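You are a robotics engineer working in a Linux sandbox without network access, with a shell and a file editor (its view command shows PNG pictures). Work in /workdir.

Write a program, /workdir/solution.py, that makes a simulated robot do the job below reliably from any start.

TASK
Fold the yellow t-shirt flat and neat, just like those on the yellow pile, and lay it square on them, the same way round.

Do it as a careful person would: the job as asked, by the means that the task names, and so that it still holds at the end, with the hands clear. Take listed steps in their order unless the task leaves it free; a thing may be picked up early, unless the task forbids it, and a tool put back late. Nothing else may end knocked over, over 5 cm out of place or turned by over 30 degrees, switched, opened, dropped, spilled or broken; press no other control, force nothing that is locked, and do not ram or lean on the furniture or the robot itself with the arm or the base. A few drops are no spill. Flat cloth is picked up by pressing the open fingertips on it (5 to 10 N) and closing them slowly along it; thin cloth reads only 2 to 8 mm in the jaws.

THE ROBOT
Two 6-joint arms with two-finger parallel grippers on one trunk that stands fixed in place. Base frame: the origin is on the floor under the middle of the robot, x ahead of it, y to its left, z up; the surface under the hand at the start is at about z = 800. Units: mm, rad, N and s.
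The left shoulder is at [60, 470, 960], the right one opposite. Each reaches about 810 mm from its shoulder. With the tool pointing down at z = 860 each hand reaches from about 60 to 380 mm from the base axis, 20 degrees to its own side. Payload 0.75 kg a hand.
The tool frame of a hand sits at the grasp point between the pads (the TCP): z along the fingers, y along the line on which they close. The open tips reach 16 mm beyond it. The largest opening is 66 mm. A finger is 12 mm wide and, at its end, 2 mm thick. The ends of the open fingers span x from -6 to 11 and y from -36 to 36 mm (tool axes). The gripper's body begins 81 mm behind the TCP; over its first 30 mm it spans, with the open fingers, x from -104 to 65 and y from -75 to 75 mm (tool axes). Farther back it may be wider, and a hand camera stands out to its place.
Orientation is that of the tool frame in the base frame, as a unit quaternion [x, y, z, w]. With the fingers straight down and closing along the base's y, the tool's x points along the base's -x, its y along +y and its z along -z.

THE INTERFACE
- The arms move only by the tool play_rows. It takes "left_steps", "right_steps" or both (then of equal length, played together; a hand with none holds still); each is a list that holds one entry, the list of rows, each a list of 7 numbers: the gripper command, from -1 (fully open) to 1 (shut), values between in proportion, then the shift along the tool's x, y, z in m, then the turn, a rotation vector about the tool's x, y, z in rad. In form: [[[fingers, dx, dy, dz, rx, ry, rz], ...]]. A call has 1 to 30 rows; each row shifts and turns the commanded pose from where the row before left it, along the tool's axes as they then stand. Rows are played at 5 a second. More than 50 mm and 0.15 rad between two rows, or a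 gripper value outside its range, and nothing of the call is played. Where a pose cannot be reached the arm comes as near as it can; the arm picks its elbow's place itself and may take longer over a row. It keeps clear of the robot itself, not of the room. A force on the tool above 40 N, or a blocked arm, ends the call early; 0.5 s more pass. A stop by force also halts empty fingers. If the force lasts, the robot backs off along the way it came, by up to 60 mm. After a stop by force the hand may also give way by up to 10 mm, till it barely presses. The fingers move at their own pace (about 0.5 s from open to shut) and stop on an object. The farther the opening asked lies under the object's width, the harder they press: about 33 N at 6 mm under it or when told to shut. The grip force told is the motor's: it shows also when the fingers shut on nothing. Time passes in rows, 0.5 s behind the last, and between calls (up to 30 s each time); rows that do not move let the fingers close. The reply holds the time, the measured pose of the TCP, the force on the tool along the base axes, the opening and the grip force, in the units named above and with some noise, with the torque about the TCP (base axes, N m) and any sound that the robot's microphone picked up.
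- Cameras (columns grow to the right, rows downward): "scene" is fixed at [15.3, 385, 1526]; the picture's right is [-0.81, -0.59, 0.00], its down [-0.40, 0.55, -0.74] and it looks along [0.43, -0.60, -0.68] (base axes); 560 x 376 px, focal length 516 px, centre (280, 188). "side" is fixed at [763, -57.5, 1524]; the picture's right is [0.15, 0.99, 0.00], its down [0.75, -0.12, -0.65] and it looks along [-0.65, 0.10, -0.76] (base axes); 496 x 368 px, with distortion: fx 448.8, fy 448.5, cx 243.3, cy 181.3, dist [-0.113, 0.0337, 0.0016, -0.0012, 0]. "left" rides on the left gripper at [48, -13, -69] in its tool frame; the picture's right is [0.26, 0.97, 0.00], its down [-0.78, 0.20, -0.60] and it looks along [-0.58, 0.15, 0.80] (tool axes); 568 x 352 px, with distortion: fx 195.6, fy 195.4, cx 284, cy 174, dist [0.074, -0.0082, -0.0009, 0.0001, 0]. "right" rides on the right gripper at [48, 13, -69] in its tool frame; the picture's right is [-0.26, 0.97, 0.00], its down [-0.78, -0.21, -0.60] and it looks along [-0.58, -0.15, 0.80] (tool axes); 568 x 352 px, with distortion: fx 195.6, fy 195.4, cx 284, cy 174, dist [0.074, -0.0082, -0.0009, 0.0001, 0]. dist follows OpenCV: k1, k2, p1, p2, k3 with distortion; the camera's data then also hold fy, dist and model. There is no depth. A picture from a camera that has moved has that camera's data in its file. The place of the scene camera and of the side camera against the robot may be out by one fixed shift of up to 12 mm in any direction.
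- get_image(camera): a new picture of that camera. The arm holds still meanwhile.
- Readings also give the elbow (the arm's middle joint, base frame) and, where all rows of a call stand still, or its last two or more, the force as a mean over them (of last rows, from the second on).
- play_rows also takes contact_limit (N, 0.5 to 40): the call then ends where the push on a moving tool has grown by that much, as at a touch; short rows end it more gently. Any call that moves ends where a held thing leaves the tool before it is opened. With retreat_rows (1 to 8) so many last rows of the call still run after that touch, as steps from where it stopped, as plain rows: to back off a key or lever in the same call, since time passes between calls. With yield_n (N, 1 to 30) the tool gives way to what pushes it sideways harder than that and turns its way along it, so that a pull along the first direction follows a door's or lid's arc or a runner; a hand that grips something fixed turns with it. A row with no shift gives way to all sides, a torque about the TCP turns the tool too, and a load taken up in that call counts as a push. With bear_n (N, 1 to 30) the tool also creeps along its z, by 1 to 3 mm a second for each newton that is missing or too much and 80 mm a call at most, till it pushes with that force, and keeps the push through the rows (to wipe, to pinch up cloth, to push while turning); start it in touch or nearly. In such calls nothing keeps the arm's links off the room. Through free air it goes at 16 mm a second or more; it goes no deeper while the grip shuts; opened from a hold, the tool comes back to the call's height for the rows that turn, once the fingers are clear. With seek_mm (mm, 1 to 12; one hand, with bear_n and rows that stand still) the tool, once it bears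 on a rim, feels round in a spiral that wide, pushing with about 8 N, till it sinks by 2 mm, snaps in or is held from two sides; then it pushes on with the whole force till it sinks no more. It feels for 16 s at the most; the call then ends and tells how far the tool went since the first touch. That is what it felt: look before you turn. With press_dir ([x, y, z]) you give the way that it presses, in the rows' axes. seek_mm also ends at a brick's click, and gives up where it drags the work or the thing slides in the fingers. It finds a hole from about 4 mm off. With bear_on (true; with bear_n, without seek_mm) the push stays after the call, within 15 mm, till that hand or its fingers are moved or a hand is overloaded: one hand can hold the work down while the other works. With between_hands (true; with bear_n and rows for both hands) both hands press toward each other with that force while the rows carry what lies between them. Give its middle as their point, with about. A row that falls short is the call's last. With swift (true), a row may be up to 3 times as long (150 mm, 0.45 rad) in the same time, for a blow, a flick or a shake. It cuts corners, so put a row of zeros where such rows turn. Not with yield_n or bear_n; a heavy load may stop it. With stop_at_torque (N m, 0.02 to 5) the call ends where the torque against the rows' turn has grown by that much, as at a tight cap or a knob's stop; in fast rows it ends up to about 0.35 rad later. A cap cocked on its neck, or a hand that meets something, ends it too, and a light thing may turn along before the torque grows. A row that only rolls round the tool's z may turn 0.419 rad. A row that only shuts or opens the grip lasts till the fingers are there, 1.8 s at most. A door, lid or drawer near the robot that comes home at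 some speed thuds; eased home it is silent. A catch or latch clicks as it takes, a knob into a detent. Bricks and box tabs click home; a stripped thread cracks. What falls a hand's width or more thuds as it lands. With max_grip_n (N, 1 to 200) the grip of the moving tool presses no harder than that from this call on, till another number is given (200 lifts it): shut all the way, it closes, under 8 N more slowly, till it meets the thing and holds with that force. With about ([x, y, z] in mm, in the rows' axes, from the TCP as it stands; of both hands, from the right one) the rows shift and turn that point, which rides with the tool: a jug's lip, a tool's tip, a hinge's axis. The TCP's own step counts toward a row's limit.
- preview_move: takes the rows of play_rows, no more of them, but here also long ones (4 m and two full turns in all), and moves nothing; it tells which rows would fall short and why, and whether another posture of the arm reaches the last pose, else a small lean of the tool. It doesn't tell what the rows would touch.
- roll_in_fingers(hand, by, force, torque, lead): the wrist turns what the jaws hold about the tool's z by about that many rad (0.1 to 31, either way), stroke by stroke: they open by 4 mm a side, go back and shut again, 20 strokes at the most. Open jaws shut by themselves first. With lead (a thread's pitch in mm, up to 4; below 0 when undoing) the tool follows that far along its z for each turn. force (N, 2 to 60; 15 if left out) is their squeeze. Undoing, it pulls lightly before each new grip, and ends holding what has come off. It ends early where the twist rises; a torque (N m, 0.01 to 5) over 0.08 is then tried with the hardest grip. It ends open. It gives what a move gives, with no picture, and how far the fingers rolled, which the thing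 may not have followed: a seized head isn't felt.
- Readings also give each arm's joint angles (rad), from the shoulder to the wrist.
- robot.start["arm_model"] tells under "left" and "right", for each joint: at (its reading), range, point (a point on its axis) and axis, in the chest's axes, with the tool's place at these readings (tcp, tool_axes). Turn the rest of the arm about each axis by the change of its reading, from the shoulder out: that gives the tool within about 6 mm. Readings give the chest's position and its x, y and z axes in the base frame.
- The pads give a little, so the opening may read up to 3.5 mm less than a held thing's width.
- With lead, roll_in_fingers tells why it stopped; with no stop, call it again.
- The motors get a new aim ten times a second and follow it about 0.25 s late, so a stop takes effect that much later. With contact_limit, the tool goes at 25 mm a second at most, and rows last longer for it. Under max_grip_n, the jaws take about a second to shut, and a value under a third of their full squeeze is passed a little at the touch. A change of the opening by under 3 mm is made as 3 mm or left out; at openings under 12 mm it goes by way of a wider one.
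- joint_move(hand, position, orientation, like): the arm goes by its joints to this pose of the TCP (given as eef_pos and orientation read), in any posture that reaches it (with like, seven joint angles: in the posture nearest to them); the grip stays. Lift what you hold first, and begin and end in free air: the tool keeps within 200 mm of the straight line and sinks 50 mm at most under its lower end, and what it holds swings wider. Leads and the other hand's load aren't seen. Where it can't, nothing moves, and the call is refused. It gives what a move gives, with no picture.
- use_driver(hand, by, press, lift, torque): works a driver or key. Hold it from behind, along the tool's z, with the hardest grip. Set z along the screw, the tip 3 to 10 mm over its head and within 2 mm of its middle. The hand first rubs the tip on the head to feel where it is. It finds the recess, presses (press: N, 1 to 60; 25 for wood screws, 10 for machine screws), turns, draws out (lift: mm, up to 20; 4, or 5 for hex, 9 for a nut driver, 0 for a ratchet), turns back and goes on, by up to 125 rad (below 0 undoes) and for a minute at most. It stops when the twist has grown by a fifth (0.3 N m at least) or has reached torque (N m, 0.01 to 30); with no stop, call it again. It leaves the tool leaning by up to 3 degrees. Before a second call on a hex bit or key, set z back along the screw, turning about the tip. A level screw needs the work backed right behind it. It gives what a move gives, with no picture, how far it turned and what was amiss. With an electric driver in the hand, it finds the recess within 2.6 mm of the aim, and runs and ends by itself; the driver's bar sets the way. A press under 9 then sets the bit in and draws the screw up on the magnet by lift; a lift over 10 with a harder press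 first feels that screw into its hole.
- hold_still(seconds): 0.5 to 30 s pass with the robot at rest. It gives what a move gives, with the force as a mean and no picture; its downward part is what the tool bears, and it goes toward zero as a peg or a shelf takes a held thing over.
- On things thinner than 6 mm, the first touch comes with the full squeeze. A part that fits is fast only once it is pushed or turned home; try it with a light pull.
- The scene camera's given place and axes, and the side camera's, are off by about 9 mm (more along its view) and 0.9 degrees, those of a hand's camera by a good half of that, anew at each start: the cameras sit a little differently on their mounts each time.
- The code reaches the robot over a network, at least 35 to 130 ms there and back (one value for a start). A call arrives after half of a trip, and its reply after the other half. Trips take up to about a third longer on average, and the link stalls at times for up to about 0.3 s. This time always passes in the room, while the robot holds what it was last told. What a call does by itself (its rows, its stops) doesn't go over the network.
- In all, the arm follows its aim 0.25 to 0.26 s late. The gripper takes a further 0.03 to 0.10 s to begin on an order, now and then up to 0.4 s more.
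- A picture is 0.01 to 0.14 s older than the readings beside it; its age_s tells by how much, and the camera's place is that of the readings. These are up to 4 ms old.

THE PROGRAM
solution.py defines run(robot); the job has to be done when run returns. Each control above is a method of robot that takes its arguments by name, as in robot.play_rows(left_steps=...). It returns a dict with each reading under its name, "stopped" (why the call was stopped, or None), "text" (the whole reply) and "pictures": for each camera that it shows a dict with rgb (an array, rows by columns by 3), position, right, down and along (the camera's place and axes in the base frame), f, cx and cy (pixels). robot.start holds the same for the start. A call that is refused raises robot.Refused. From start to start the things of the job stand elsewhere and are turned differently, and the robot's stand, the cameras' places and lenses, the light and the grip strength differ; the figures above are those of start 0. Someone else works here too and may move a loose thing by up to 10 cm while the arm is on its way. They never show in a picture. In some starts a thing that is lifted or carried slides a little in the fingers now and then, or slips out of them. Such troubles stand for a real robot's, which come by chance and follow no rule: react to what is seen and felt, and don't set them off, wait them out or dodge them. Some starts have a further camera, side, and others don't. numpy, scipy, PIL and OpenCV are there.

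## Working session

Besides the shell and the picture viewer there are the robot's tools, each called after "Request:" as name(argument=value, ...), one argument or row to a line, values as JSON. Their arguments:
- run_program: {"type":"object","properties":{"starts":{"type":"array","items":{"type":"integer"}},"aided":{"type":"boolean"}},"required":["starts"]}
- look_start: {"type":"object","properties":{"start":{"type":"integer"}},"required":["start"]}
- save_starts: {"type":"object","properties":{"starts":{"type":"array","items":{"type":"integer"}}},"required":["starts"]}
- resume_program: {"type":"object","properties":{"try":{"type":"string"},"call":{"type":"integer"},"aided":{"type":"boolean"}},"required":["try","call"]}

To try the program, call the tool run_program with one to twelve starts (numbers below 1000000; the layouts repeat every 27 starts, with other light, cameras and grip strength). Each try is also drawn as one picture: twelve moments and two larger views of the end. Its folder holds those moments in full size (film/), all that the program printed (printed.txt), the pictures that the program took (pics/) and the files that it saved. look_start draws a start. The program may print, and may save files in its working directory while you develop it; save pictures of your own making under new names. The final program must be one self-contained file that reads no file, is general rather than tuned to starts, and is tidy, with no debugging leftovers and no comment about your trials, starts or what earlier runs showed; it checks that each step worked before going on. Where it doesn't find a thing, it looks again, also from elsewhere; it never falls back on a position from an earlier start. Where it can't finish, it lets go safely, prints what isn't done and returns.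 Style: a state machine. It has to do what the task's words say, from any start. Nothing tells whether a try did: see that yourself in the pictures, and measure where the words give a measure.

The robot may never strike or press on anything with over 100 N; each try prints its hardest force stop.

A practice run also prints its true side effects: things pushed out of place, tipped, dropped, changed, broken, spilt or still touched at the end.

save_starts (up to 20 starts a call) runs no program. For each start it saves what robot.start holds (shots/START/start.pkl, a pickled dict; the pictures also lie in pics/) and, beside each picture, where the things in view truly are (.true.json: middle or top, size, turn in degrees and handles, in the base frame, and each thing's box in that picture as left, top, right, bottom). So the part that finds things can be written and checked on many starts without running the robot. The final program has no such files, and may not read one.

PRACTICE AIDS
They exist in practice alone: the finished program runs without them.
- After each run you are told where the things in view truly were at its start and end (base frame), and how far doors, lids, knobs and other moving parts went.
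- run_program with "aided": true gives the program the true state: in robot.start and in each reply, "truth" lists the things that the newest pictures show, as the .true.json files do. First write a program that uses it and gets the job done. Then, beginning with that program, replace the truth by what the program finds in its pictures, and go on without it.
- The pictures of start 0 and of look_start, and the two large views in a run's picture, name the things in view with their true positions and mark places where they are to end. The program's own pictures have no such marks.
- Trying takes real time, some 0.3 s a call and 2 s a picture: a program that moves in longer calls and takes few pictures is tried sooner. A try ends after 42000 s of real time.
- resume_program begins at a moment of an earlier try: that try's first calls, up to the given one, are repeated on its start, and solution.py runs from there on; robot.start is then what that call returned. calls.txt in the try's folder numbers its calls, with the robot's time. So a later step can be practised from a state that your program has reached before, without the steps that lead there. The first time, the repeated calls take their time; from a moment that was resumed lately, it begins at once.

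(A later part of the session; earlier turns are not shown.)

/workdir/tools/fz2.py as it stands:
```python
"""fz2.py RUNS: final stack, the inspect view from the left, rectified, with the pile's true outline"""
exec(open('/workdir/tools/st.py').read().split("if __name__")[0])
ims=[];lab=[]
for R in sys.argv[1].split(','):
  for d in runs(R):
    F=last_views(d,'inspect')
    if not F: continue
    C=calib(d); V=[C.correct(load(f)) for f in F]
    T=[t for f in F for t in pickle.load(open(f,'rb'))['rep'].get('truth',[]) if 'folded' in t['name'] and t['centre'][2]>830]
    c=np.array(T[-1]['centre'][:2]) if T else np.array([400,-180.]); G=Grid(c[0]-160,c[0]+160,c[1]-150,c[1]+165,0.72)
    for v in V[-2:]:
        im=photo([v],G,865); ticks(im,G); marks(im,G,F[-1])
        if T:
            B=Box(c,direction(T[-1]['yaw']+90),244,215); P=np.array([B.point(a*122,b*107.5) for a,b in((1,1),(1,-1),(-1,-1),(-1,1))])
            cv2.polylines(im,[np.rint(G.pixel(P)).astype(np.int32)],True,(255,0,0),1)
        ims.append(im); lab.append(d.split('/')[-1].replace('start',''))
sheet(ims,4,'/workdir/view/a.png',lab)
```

Request:
run_program(
  starts=[229,219,226,234,216,217,220,223,238,241],
  aided=true,
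)

```text
start 229: the program ran to its end; ended at 246 s after 150 calls; force stops 0; side effects: none; picture: runs/040_start229/film.png
truly, at the start (base frame, mm): yellow t-shirt middle [481.0, -196.0, 832.0], its own corners (two of the hem, then the upper outer ends) [[481.0, -135.0, 801.0], [508.0, -199.0, 801.0], [435.0, -292.0, 804.0], [438.0, -210.0, 801.0]], the middle of its top edge [445.0, -199.0, 859.0], 18% lying open
truly, at the end (base frame, mm): yellow t-shirt middle [451.0, -669.0, 865.0], its own corners (two of the hem, then the upper outer ends) [[573.0, -606.0, 857.0], [554.0, -724.0, 887.0], [470.0, -637.0, 864.0], [437.0, -693.0, 856.0]], the middle of its top edge [544.0, -691.0, 867.0], 28% lying open; unstapled canvas middle [420.0, 400.0, 810.0], turned 90.0 degrees; folded yellow t-shirt middle [469.0, -673.0, 840.0], turned -90.0 degrees; folded yellow t-shirt middle [467.0, -682.0, 819.0], turned -93.0 degrees; shirt board middle [468.0, -680.0, 804.0], turned -91.0 degrees
truly, parts that move: staple gun lever turns from 0 (shut) to 22 (open) degrees: -0 at the start, -0 to -0 on the way, -0 at the end; hair dryer switch turns from -12 (shut) to 12 (open) degrees: -12 at the start, -12 to -12 on the way, -12 at the end; sharpener button slides from 0 (shut) to 4 (open) mm: -0 at the start, -0 to -0 on the way, -0 at the end; shavings tray slides from 0 (shut) to 55 (open) mm: 0 at the start, 0 to 0 on the way, 0 at the end
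14 calibrate | 34 pick_up | 38 trail | 50 take_tail | 59 spread | 61 assess | 68 cross | 80 spread | 82 assess | 100 lay_flat | 102 assess | 121 lay_flat | 126 assess | 139 fold_near | 144 check_strip | 160 fold_half | 164 check_pack | 191 fetch_pile | 220 stack | 229 inspect | The shirt lies folded on the pile.
246 put_back |

start 219: the program ran to its end; ended at 306 s after 190 calls; force stops 0; side effects: none; picture: runs/040_start219/film.png
truly, at the start (base frame, mm): yellow t-shirt middle [624.0, -256.0, 832.0], its own corners (two of the hem, then the upper outer ends) [[609.0, -197.0, 801.0], [651.0, -252.0, 801.0], [604.0, -361.0, 804.0], [586.0, -280.0, 801.0]], the middle of its top edge [590.0, -267.0, 859.0], 18% lying open
truly, at the end (base frame, mm): yellow t-shirt middle [580.0, -7.0, 805.0], its own corners (two of the hem, then the upper outer ends) [[589.0, -76.0, 802.0], [667.0, -291.0, 810.0], [351.0, -114.0, 771.0], [706.0, 257.0, 806.0]], the middle of its top edge [451.0, 144.0, 802.0], 77% lying open
truly, parts that move: staple gun lever turns from 0 (shut) to 22 (open) degrees: -0 at the start, -0 to -0 on the way, -0 at the end; hair dryer switch turns from -12 (shut) to 12 (open) degrees: -12 at the start, -12 to -12 on the way, -12 at the end
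14 calibrate | 34 pick_up | 37 trail | 48 take_tail | 59 spread | 61 assess | 67 cross | 79 spread | 81 assess | 98 lay_flat | 103 assess | 121 lay_flat | 126 assess | 139 fold_near | 144 check_strip | 160 fold_half | 164 check_pack | 170 assess | 186 pick_up | 190 trail | 201 take_tail | 207 trail | 219 take_tail | 231 spread | 233 assess | 239 cross | 248 spread | 252 assess | 259 pick_up | 262 trail | 274 take_tail | 280 trail | 292 take_tail | 303 spread | 305 assess | dev stop

start 226: the program ran to its end; ended at 271 s after 171 calls; force stops 0; side effects: none; picture: runs/040_start226/film.png
truly, at the start (base frame, mm): yellow t-shirt middle [487.0, -157.0, 832.0], its own corners (two of the hem, then the upper outer ends) [[483.0, -96.0, 801.0], [515.0, -158.0, 801.0], [449.0, -257.0, 804.0], [445.0, -174.0, 801.0]], the middle of its top edge [452.0, -162.0, 859.0], 18% lying open
truly, at the end (base frame, mm): yellow t-shirt middle [578.0, -30.0, 806.0], its own corners (two of the hem, then the upper outer ends) [[445.0, 16.0, 812.0], [675.0, 251.0, 807.0], [396.0, 119.0, 806.0], [604.0, -298.0, 831.0]], the middle of its top edge [469.0, -155.0, 802.0], 57% lying open; unstapled canvas middle [470.0, 450.0, 810.0], turned 90.0 degrees; staple gun lever middle [675.0, 478.0, 937.0], turned to -0.0 degrees (shut 0.0, open 22.0)
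truly, parts that move: staple gun lever turns from 0 (shut) to 22 (open) degrees: -0 at the start, -0 to -0 on the way, -0 at the end; hair dryer switch turns from -12 (shut) to 12 (open) degrees: -12 at the start, -12 to -12 on the way, -12 at the end
13 calibrate | 32 pick_up | 36 trail | 48 take_tail | 58 spread | 63 assess | 70 cross | 81 spread | 85 assess | 102 lay_flat | 107 assess | 115 pick_up | 119 trail | 131 take_tail | 142 spread | 146 assess | 154 pick_up | 159 trail | 171 take_tail | 182 spread | 186 assess | 193 pick_up | 197 trail | 210 take_tail | 222 spread | 227 assess | 233 cross | 244 spread | 248 assess | 254 cross | 266 spread | 270 assess | dev stop

start 234: the program ran to its end; ended at 268 s after 168 calls; force stops 0; side effects: none; picture: runs/040_start234/film.png
truly, at the start (base frame, mm): yellow t-shirt middle [557.0, -201.0, 832.0], its own corners (two of the hem, then the upper outer ends) [[515.0, -157.0, 801.0], [579.0, -185.0, 801.0], [590.0, -303.0, 804.0], [535.0, -241.0, 801.0]], the middle of its top edge [532.0, -228.0, 859.0], 18% lying open; unstapled canvas middle [470.0, 450.0, 810.0], turned 90.0 degrees
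truly, at the end (base frame, mm): yellow t-shirt middle [520.0, -637.0, 864.0], its own corners (two of the hem, then the upper outer ends) [[610.0, -547.0, 870.0], [663.0, -637.0, 862.0], [543.0, -595.0, 870.0], [513.0, -664.0, 855.0]], the middle of its top edge [627.0, -608.0, 861.0], 29% lying open; unstapled canvas middle [470.0, 450.0, 810.0], turned 90.0 degrees; folded yellow t-shirt middle [528.0, -632.0, 840.0], turned -71.0 degrees; folded yellow t-shirt middle [531.0, -634.0, 819.0], turned -73.0 degrees; shirt board middle [529.0, -638.0, 804.0], turned -72.0 degrees
truly, parts that move: staple gun lever turns from 0 (shut) to 22 (open) degrees: -0 at the start, -0 to -0 on the way, -0 at the end; hair dryer switch turns from -12 (shut) to 12 (open) degrees: -12 at the start, -12 to -12 on the way, -12 at the end; sharpener button slides from 0 (shut) to 4 (open) mm: -0 at the start, -0 to -0 on the way, -0 at the end; shavings tray slides from 0 (shut) to 55 (open) mm: 0 at the start, 0 to 0 on the way, 0 at the end; paint mixer switch turns from -12 (shut) to 12 (open) degrees: -12 at the start, -12 to -12 on the way, -12 at the end
14 calibrate | 34 pick_up | 37 trail | 50 take_tail | 59 spread | 64 assess | 71 cross | 83 spread | 88 assess | 105 lay_flat | 110 assess | 127 lay_flat | 132 assess | 145 fold_near | 150 check_strip | 166 fold_half | 170 check_pack | 206 fetch_pile | 235 stack | 244 inspect | The shirt lies folded on the pile.
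267 put_back |

start 216: the program ran to its end; ended at 408 s after 244 calls; force stops 0; side effects: none; picture: runs/040_start216/film.png
truly, at the start (base frame, mm): yellow t-shirt middle [436.0, -144.0, 832.0], its own corners (two of the hem, then the upper outer ends) [[414.0, -87.0, 801.0], [462.0, -137.0, 801.0], [427.0, -250.0, 804.0], [400.0, -172.0, 801.0]], the middle of its top edge [403.0, -159.0, 859.0], 18% lying open
truly, at the end (base frame, mm): yellow t-shirt middle [443.0, -577.0, 864.0], its own corners (two of the hem, then the upper outer ends) [[540.0, -472.0, 881.0], [559.0, -569.0, 870.0], [462.0, -540.0, 861.0], [449.0, -602.0, 859.0]], the middle of its top edge [547.0, -573.0, 873.0], 29% lying open; unstapled canvas middle [420.0, 500.0, 810.0], turned 90.0 degrees; folded yellow t-shirt middle [464.0, -572.0, 840.0], turned -77.0 degrees; folded yellow t-shirt middle [467.0, -573.0, 819.0], turned -80.0 degrees; shirt board middle [465.0, -579.0, 804.0], turned -79.0 degrees; staple gun lever middle [625.0, 527.0, 937.0], turned to -0.0 degrees (shut 0.0, open 22.0)
truly, parts that move: staple gun lever turns from 0 (shut) to 22 (open) degrees: -0 at the start, -0 to -0 on the way, -0 at the end; hair dryer switch turns from -12 (shut) to 12 (open) degrees: -12 at the start, -12 to -12 on the way, -12 at the end; top plan chest drawer slides from 0 (shut) to 613 (open) mm: 0 at the start, 0 to 0 on the way, 0 at the end; sharpener button slides from 0 (shut) to 4 (open) mm: -0 at the start, -0 to -0 on the way, -0 at the end
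13 calibrate | 34 pick_up | 37 trail | 48 take_tail | 58 spread | 60 assess | 78 lay_flat | 81 assess | 87 pick_up | 92 trail | 103 take_tail | 114 spread | 116 assess | 123 pick_up | trail: the right hand holds no cloth
131 trail | 134 recover | 136 assess | 142 pick_up | 146 trail | 157 take_tail | 168 spread | 170 assess | 176 cross | 186 spread | 188 assess | 194 cross | 205 spread | 207 assess | 213 cross | 223 spread | 225 assess | 242 lay_flat | 245 assess | 261 lay_flat | 264 assess | 282 lay_flat | 286 assess | 298 fold_near | 302 check_strip | 318 fold_half | 322 check_pack | 355 fetch_pile | 383 stack | 392 inspect | The shirt lies folded on the pile.
408 put_back |

start 217: the program ran to its end; ended at 240 s after 152 calls; force stops 0; side effects: none; picture: runs/040_start217/film.png
truly, at the start (base frame, mm): yellow t-shirt middle [471.0, 54.0, 832.0], its own corners (two of the hem, then the upper outer ends) [[442.0, 107.0, 801.0], [496.0, 64.0, 801.0], [479.0, -53.0, 804.0], [440.0, 21.0, 801.0]], the middle of its top edge [441.0, 34.0, 859.0], 18% lying open
truly, at the end (base frame, mm): yellow t-shirt middle [449.0, -479.0, 866.0], its own corners (two of the hem, then the upper outer ends) [[537.0, -371.0, 863.0], [578.0, -482.0, 865.0], [468.0, -422.0, 865.0], [474.0, -508.0, 866.0]], the middle of its top edge [557.0, -468.0, 856.0], 28% lying open; folded yellow t-shirt middle [465.0, -474.0, 840.0], turned -76.0 degrees; folded yellow t-shirt middle [467.0, -475.0, 819.0], turned -79.0 degrees; unstapled canvas middle [420.0, 600.0, 810.0], turned 90.0 degrees; shirt board middle [465.0, -481.0, 804.0], turned -77.0 degrees
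truly, parts that move: staple gun lever turns from 0 (shut) to 22 (open) degrees: -0 at the start, -0 to -0 on the way, -0 at the end; hair dryer switch turns from -12 (shut) to 12 (open) degrees: -12 at the start, -12 to -12 on the way, -12 at the end; sharpener button slides from 0 (shut) to 4 (open) mm: -0 at the start, -0 to -0 on the way, -0 at the end
13 calibrate | 33 pick_up | 36 trail | 47 take_tail | 57 spread | 59 assess | 65 cross | 76 spread | 78 assess | 96 lay_flat | 98 assess | 116 lay_flat | 120 assess | 132 fold_near | 137 check_strip | 152 fold_half | 157 check_pack | 190 fetch_pile | 217 stack | 226 inspect | The shirt lies folded on the pile.
240 put_back |

start 220: the program ran to its end; ended at 219 s after 138 calls; force stops 0; side effects: none; picture: runs/040_start220/film.png
truly, at the start (base frame, mm): yellow t-shirt middle [487.0, -84.0, 832.0], its own corners (two of the hem, then the upper outer ends) [[464.0, -27.0, 801.0], [513.0, -76.0, 801.0], [482.0, -190.0, 804.0], [453.0, -113.0, 801.0]], the middle of its top edge [455.0, -100.0, 859.0], 18% lying open; unstapled canvas middle [420.0, 500.0, 810.0], turned 90.0 degrees
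truly, at the end (base frame, mm): yellow t-shirt middle [469.0, -563.0, 863.0], its own corners (two of the hem, then the upper outer ends) [[563.0, -477.0, 867.0], [597.0, -578.0, 861.0], [500.0, -520.0, 860.0], [466.0, -593.0, 856.0]], the middle of its top edge [579.0, -555.0, 856.0], 29% lying open; unstapled canvas middle [420.0, 500.0, 810.0], turned 90.0 degrees; folded yellow t-shirt middle [483.0, -559.0, 840.0], turned -77.0 degrees; folded yellow t-shirt middle [486.0, -560.0, 819.0], turned -80.0 degrees; shirt board middle [484.0, -566.0, 804.0], turned -79.0 degrees
truly, parts that move: staple gun lever turns from 0 (shut) to 22 (open) degrees: -0 at the start, -0 to -0 on the way, -0 at the end; hair dryer switch turns from -12 (shut) to 12 (open) degrees: -12 at the start, -12 to -12 on the way, -12 at the end; top plan chest drawer slides from 0 (shut) to 613 (open) mm: 0 at the start, 0 to 0 on the way, 0 at the end; sharpener button slides from 0 (shut) to 4 (open) mm: -0 at the start, -0 to -0 on the way, -0 at the end; shavings tray slides from 0 (shut) to 55 (open) mm: 0 at the start, 0 to 0 on the way, 0 at the end
13 calibrate | 35 pick_up | 38 trail | 49 take_tail | 61 spread | 63 assess | 81 lay_flat | 83 assess | 101 lay_flat | 106 assess | 118 fold_near | 123 check_strip | 138 fold_half | 143 check_pack | 167 fetch_pile | 195 stack | 204 inspect | The shirt lies folded on the pile.
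219 put_back |

start 223: the program ran to its end; ended at 257 s after 156 calls; force stops 0; side effects: none; picture: runs/040_start223/film.png
truly, at the start (base frame, mm): yellow t-shirt middle [483.0, -59.0, 832.0], its own corners (two of the hem, then the upper outer ends) [[473.0, 1.0, 801.0], [510.0, -58.0, 801.0], [453.0, -162.0, 804.0], [442.0, -80.0, 801.0]], the middle of its top edge [447.0, -68.0, 859.0], 18% lying open; unstapled canvas middle [420.0, 500.0, 810.0], turned 90.0 degrees
truly, at the end (base frame, mm): yellow t-shirt middle [503.0, -582.0, 864.0], its own corners (two of the hem, then the upper outer ends) [[611.0, -503.0, 864.0], [647.0, -608.0, 860.0], [522.0, -533.0, 862.0], [491.0, -614.0, 865.0]], the middle of its top edge [602.0, -582.0, 856.0], 29% lying open; unstapled canvas middle [420.0, 500.0, 810.0], turned 90.0 degrees; folded yellow t-shirt middle [512.0, -586.0, 840.0], turned -81.0 degrees; folded yellow t-shirt middle [515.0, -588.0, 819.0], turned -84.0 degrees; shirt board middle [512.0, -592.0, 804.0], turned -82.0 degrees; staple gun lever middle [625.0, 527.0, 937.0], turned to -0.0 degrees (shut 0.0, open 22.0)
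truly, parts that move: staple gun lever turns from 0 (shut) to 22 (open) degrees: -0 at the start, -0 to -0 on the way, -0 at the end; hair dryer switch turns from -12 (shut) to 12 (open) degrees: -12 at the start, -12 to -12 on the way, -12 at the end; shavings tray slides from 0 (shut) to 55 (open) mm: 0 at the start, 0 to 0 on the way, 0 at the end; sharpener button slides from 0 (shut) to 4 (open) mm: -0 at the start, -0 to -0 on the way, -0 at the end
13 calibrate | 33 pick_up | 37 trail | 48 take_tail | 57 spread | 59 assess | 65 cross | 78 spread | 80 assess | 98 lay_flat | 100 assess | 118 lay_flat | 123 assess | 135 fold_near | 140 check_strip | 156 fold_half | 160 check_pack | 195 fetch_pile | 223 stack | 232 inspect | The shirt lies folded on the pile.
257 put_back |

start 238: the program ran to its end; ended at 251 s after 152 calls; force stops 0; side effects: none; picture: runs/040_start238/film.png
truly, at the start (base frame, mm): yellow t-shirt middle [476.0, -219.0, 832.0], its own corners (two of the hem, then the upper outer ends) [[463.0, -159.0, 801.0], [502.0, -216.0, 801.0], [452.0, -323.0, 804.0], [436.0, -242.0, 801.0]], the middle of its top edge [441.0, -229.0, 859.0], 18% lying open
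truly, at the end (base frame, mm): yellow t-shirt middle [458.0, -622.0, 864.0], its own corners (two of the hem, then the upper outer ends) [[560.0, -546.0, 870.0], [586.0, -632.0, 865.0], [486.0, -581.0, 862.0], [453.0, -653.0, 866.0]], the middle of its top edge [566.0, -609.0, 856.0], 28% lying open; unstapled canvas middle [420.0, 450.0, 810.0], turned 90.0 degrees; folded yellow t-shirt middle [473.0, -615.0, 840.0], turned -78.0 degrees; folded yellow t-shirt middle [476.0, -617.0, 819.0], turned -81.0 degrees; shirt board middle [474.0, -622.0, 804.0], turned -79.0 degrees; staple gun lever middle [625.0, 477.0, 937.0], turned to -0.0 degrees (shut 0.0, open 22.0)
truly, parts that move: staple gun lever turns from 0 (shut) to 22 (open) degrees: -0 at the start, -0 to -0 on the way, -0 at the end; hair dryer switch turns from -12 (shut) to 12 (open) degrees: -12 at the start, -12 to -12 on the way, -12 at the end; sharpener button slides from 0 (shut) to 4 (open) mm: -0 at the start, -0 to -0 on the way, -0 at the end; shavings tray slides from 0 (shut) to 55 (open) mm: 0 at the start, 0 to 0 on the way, 0 at the end
14 calibrate | 34 pick_up | 37 trail | 48 take_tail | 58 spread | 60 assess | 67 cross | 79 spread | 81 assess | 99 lay_flat | 101 assess | 120 lay_flat | 125 assess | 137 fold_near | 142 check_strip | 158 fold_half | 162 check_pack | 197 fetch_pile | 226 stack | 235 inspect | The shirt lies folded on the pile.
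251 put_back |

start 241: the program ran to its end; ended at 344 s after 199 calls; force stops 0; side effects: none; picture: runs/040_start241/film.png
truly, at the start (base frame, mm): yellow t-shirt middle [472.0, -148.0, 832.0], its own corners (two of the hem, then the upper outer ends) [[441.0, -95.0, 801.0], [496.0, -136.0, 801.0], [482.0, -254.0, 804.0], [442.0, -182.0, 801.0]], the middle of its top edge [442.0, -168.0, 859.0], 18% lying open; unstapled canvas middle [420.0, 500.0, 810.0], turned 90.0 degrees
truly, at the end (base frame, mm): yellow t-shirt middle [510.0, -564.0, 863.0], its own corners (two of the hem, then the upper outer ends) [[617.0, -497.0, 861.0], [637.0, -578.0, 861.0], [558.0, -529.0, 859.0], [498.0, -603.0, 861.0]], the middle of its top edge [615.0, -564.0, 857.0], 29% lying open; unstapled canvas middle [420.0, 500.0, 810.0], turned 90.0 degrees; folded yellow t-shirt middle [522.0, -571.0, 840.0], turned -84.0 degrees; folded yellow t-shirt middle [525.0, -575.0, 819.0], turned -87.0 degrees; shirt board middle [522.0, -578.0, 804.0], turned -85.0 degrees; staple gun lever middle [625.0, 527.0, 937.0], turned to -0.0 degrees (shut 0.0, open 22.0)
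truly, parts that move: staple gun lever turns from 0 (shut) to 22 (open) degrees: -0 at the start, -0 to -0 on the way, -0 at the end; hair dryer switch turns from -12 (shut) to 12 (open) degrees: -12 at the start, -12 to -12 on the way, -12 at the end; shavings tray slides from 0 (shut) to 55 (open) mm: 0 at the start, 0 to 0 on the way, 0 at the end; sharpener button slides from 0 (shut) to 4 (open) mm: -0 at the start, -0 to -0 on the way, -0 at the end
14 calibrate | 34 pick_up | 37 trail | 50 take_tail | 61 spread | 63 assess | 70 cross | 82 spread | 84 assess | 104 lay_flat | 106 assess | 113 pick_up | 118 trail | 129 take_tail | 141 spread | 143 assess | 150 cross | 162 spread | 164 assess | 182 lay_flat | 185 assess | 204 lay_flat | 209 assess | 221 fold_near | 226 check_strip | 242 fold_half | 246 check_pack | 281 fetch_pile | 310 stack | 319 inspect | The shirt lies folded on the pile.
344 put_back |
```

```bash
cd /workdir; export OMP_NUM_THREADS=1; python3 tools/rel.py 040; grep -H "^   inspect" runs/040*/log.txt | sed 's/np.float64//g; s/Box(centre=array//g; s/along=array//g' | cut -c1-260; grep -H "^   square" runs/040*/log.txt | cut -c6-; python3 tools/fz2.py 040
```

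```text
start216 ahead 7.0 pack top 53.0 stack top 40.0
   pack  Hb-N [-79.  17.] Ha-N [14. 16.] corners-N [ -94.  231. -101.   14.  101.    6.  105.  215.]
   stack N [ 80. -18.] Hb-N [ 15. 100.] Ha-N [14.  1.] corners [-121.  100. -117. -103.  105.  -93.  100.   97.]
start217 ahead 15.0 pack top 52.0 stack top 48.0
   pack  Hb-N [-79.  21.] Ha-N [34. 11.] corners-N [ -85.  232. -111.   22.  102.   11.   92.  228.]
   stack N [ 90. -16.] Hb-N [ 4. 98.] Ha-N [ 17. -19.] corners [-114.   98. -101. -106.  108.  -98.  101.  109.]
start220 ahead 13.00 pack top 40.0 stack top 46.0
   pack  Hb-N [-66.  17.] Ha-N [36. 15.] corners-N [ -91.  237. -110.   22.  111.    6.  107.  228.]
   stack N [ 95. -18.] Hb-N [ 1. 80.] Ha-N [ 12. -26.] corners [-121.  105. -114. -104.  105. -105.  108.   99.]
start223 ahead 8.0 pack top 48.0 stack top 42.0
   pack  Hb-N [-69.  -4.] Ha-N [40.  2.] corners-N [-122.  218. -109.  -12.  102.   13.   85.  217.]
   stack N [89. -9.] Hb-N [21. 77.] Ha-N [ 41. -32.] corners [-123.  101.  -87. -108.  125.  -91.  117.  115.]
start229 ahead 21.0 pack top 48.0 stack top 43.0
   pack  Hb-N [-43.  14.] Ha-N [41.  6.] corners-N [-121.  208. -112.   16.  102.   15.   81.  228.]
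   stack N [ 75. -18.] Hb-N [30. 86.] Ha-N [ 10. -33.] corners [-119.  107. -107. -104.  125.  -83.   89.   94.]
start234 ahead -2.0 pack top 43.0 stack top 44.0
   pack  Hb-N [-62.   7.] Ha-N [39.  6.] corners-N [-98.  10. 115.   9. 114. 222. -87. 228.]
   stack N [100. -11.] Hb-N [ 5. 63.] Ha-N [ 25. -38.] corners [-116.   97. -112. -106.  123.  -95.  111.   94.]
start238 ahead 12.00 pack top 51.0 stack top 42.0
   pack  Hb-N [-52.  13.] Ha-N [45. 18.] corners-N [ -89.  239. -101.   18.  112.    9.  110.  230.]
   stack N [ 91. -12.] Hb-N [ 7. 62.] Ha-N [ 15. -27.] corners [-133.   88. -114. -104.  108.  -98.   92.  108.]
start241 ahead 20.0 pack top 43.0 stack top 37.0
   pack  Hb-N [-55.  11.] Ha-N [32.  8.] corners-N [-92. 230. -86.   3. 106.   3. 104. 225.]
   stack N [93. -4.] Hb-N [ 9. 69.] Ha-N [ 20. -15.] corners [-118.  109. -100.  -98.  110.  -94.  117.  104.]
runs/040_start216/log.txt:   inspect 30 [-38.8 -18.2] 0.046 ([ 393.9, -195.3]), ([1., 0.]), length=(232.57041447509044), width=(209.65969732356024)) ([ 386. , -187.3]), ([1., 0.]), length=(236.0), width=(248.0))
runs/040_start217/log.txt:   inspect 17 [-55.8  -9.7] 0.058 ([ 407.3, -189.1]), ([1., 0.]), length=(233.95289003121889), width=(211.36553331084974)) ([ 400.3, -183.7]), ([1. , 0.1]), length=(237.57134063535904), width=(231.0706323398123))
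runs/040_start220/log.txt:   inspect 14 [-57.  -0.] 0.065 ([ 409. , -176.3]), ([ 1., -0.]), length=(230.0), width=(208.0)) ([ 402. , -176.3]), ([ 1., -0.]), length=(240.0), width=(236.0))
runs/040_start223/log.txt:   inspect 22 [-54. -12.] 0.069 ([ 410. , -182.2]), ([1., 0.]), length=(232.0), width=(212.0)) ([ 412.9, -174.4]), ([1., 0.]), length=(250.18746093742038), width=(235.20617582934733))
runs/040_start229/log.txt:   inspect 23 [-61.2  -6. ] 0.08 ([ 411., -172.]), ([1., 0.]), length=(227.96411536117267), width=(209.40026218982564)) ([ 410.7, -161.9]), ([1., 0.]), length=(252.5307720935191), width=(233.69029785844452))
runs/040_start234/log.txt:   inspect 15 [-32.6 -18.5] 0.088 ([ 390.2, -189.8]), ([1. , 0.1]), length=(231.31898282987893), width=(211.88478389007767)) ([ 393.3, -191.6]), ([1. , 0.2]), length=(245.2832890421869), width=(240.35131946654153))
runs/040_start238/log.txt:   inspect 14 [-65. -19.] 0.054 ([ 391. , -186.2]), ([ 1., -0.]), length=(230.0), width=(210.0)) ([ 383. , -186.2]), ([ 1., -0.]), length=(242.0), width=(222.0))
runs/040_start241/log.txt:   inspect 25 [-48.7 -13.2] 0.074 ([ 402., -181.]), ([1., 0.]), length=(232.5040263067017), width=(210.77376745290331)) ([ 398.7, -169.8]), ([1. , 0.1]), length=(235.97022977699726), width=(238.25013498869794))
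040_start216/log.txt:   square [440. -79.] [  0.  474.  216.   90.4]
040_start216/log.txt:   square [447.  93.] [  0.  246.  222.   91.1]
040_start217/log.txt:   square [444. -83.] [  0.  478.  212.   91.6]
040_start217/log.txt:   square [457.1 102.6] [  1.2 248.  218.2  89.6]
040_start219/log.txt:   square [500.  -90.3] [  3.2 470.9 226.9  89. ]
040_start219/log.txt:   square [491.  85.] [  0.  230.  238.   88.3]
040_start220/log.txt:   square [441.7 -73. ] [  2.6 481.3 222.3  90.5]
040_start220/log.txt:   square [448.  115.7] [ -1.  249.8 220.6  92.3]
040_start223/log.txt:   square [437.6 -75.6] [  2.1 477.6 218.5  91.6]
040_start223/log.txt:   square [429.4 114.7] [  5.9 244.7 221.9  91.9]
040_start229/log.txt:   square [443.2 -77.3] [  0.5 476.4 222.   90.2]
040_start229/log.txt:   square [449.4 119.8] [  4.3 241.6 224.9  90. ]
040_start234/log.txt:   square [470.9 -94.3] [  1.5 480.5 220.5  90.8]
040_start234/log.txt:   square [469.  100.4] [ -2.8 246.9 223.5  90.9]
040_start238/log.txt:   square [435.7 -80.5] [  1.4 476.4 214.6  92.4]
040_start238/log.txt:   square [451.5 108.4] [ -0.8 251.7 211.6  93. ]
040_start241/log.txt:   square [437.3 -74.8] [  0.5 479.2 218.1  90.4]
040_start241/log.txt:   square [452. 111.] [  0.  250.  224.   90.7]
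```

View /workdir/view/a.png

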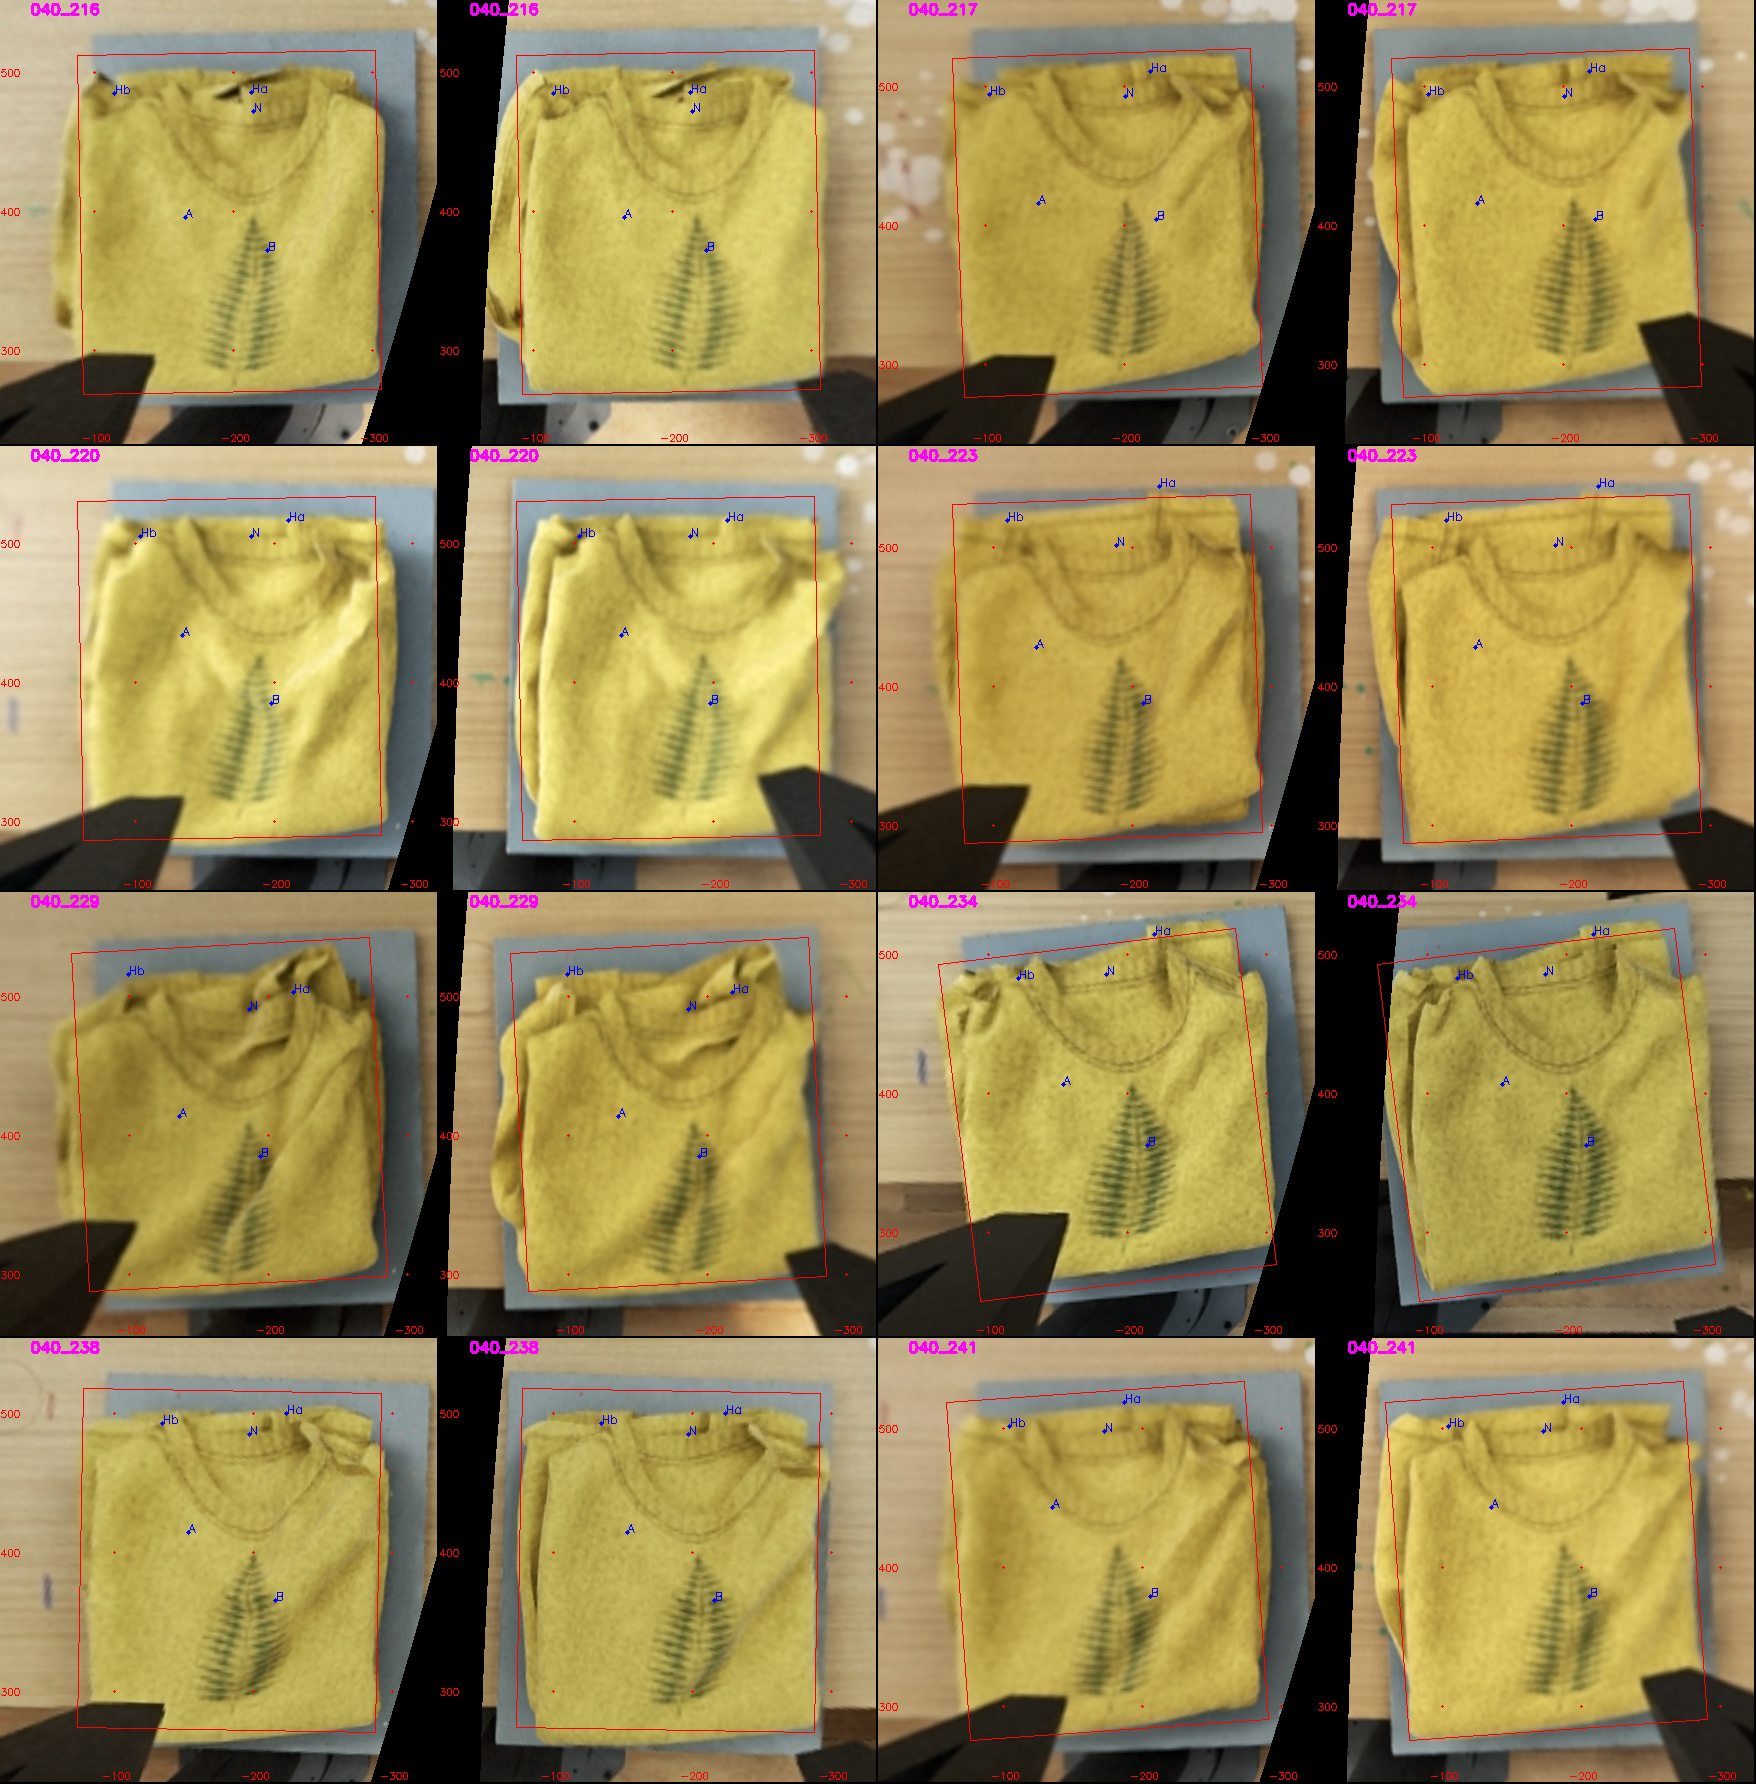

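```bash
cd /workdir; export OMP_NUM_THREADS=1; grep -H -E "^   (side|corner|smooth)" runs/040_start{216,226,241,219}/log.txt | cut -c10-; python3 tools/seq.py 040 216,226 assess 2.2 "(240,800,-380,330)"
```

```text
start216/log.txt:   side 1 0 1 [  5.6 -53.6   6.2]
start216/log.txt:   corner [91.9  2.3] area 116652.0
start216/log.txt:   side 0 2 1 [ 2.7 84.6  8.6]
start216/log.txt:   corner [12.7 -0.3] area 131752.0
start216/log.txt:   side 1 0 0 [ 3.5 -0.5 14.2]
start216/log.txt:   corner [10.5 -0.8] area 150284.0
start216/log.txt:   side 1 0 1 [ 2.7  2.1 53.6]
start216/log.txt:   corner [11.  -7.4] area 159584.0
start216/log.txt:   side 1 0 1 [ 2.3 -2.   3.5]
start216/log.txt:   smooth [  2.3   3.7   5.5 107.5   1.2 256.5 284.9  13.8   7.4 479.4]
start226/log.txt:   side 1 0 1 [  4.3 -41.4  18.2]
start226/log.txt:   corner [52.8  1.9] area 100548.0
start226/log.txt:   side 1 0 1 [ 5.3 -7.5 99.6]
start226/log.txt:   corner [85.7 -4.6] area 132868.0
start226/log.txt:   side 1 0 1 [  5.5 -49.4   2.9]
start226/log.txt:   corner [77.6  3.7] area 105756.0
start241/log.txt:   side 1 0 1 [  7.7 -41.3  14.8]
start241/log.txt:   corner [97.4 23.9] area 76760.0
start241/log.txt:   side 1 0 0 [  3.8 -13.8  92.2]
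start241/log.txt:   corner [ 48.7 -11.9] area 142040.0
start241/log.txt:   side 1 0 1 [  4.  -42.2  19.8]
start241/log.txt:   corner [45.7  2.1] area 90480.0
start241/log.txt:   side 1 0 0 [  3.7 -14.4  92.5]
start241/log.txt:   corner [ 14.1 -11.6] area 145160.0
start241/log.txt:   side 1 0 1 [ 2.5 -2.7  5.3]
start241/log.txt:   smooth [  2.5   3.    9.7 116.5   1.2 259.5 288.   26.1   8.4 482. ]
start219/log.txt:   side 1 0 1 [  4.5 -44.   34.4]
start219/log.txt:   corner [52.2  2.8] area 90332.0
start219/log.txt:   side 1 0 0 [  3.1  -9.9 108.9]
start219/log.txt:   corner [17.4 -2.2] area 126492.0
start219/log.txt:   side 1 0 1 [ 2.4  0.4 21.3]
start219/log.txt:   smooth [  2.4   2.9  10.9  98.5   1.2 272.2 284.8  15.5  10.1 474. ]
```

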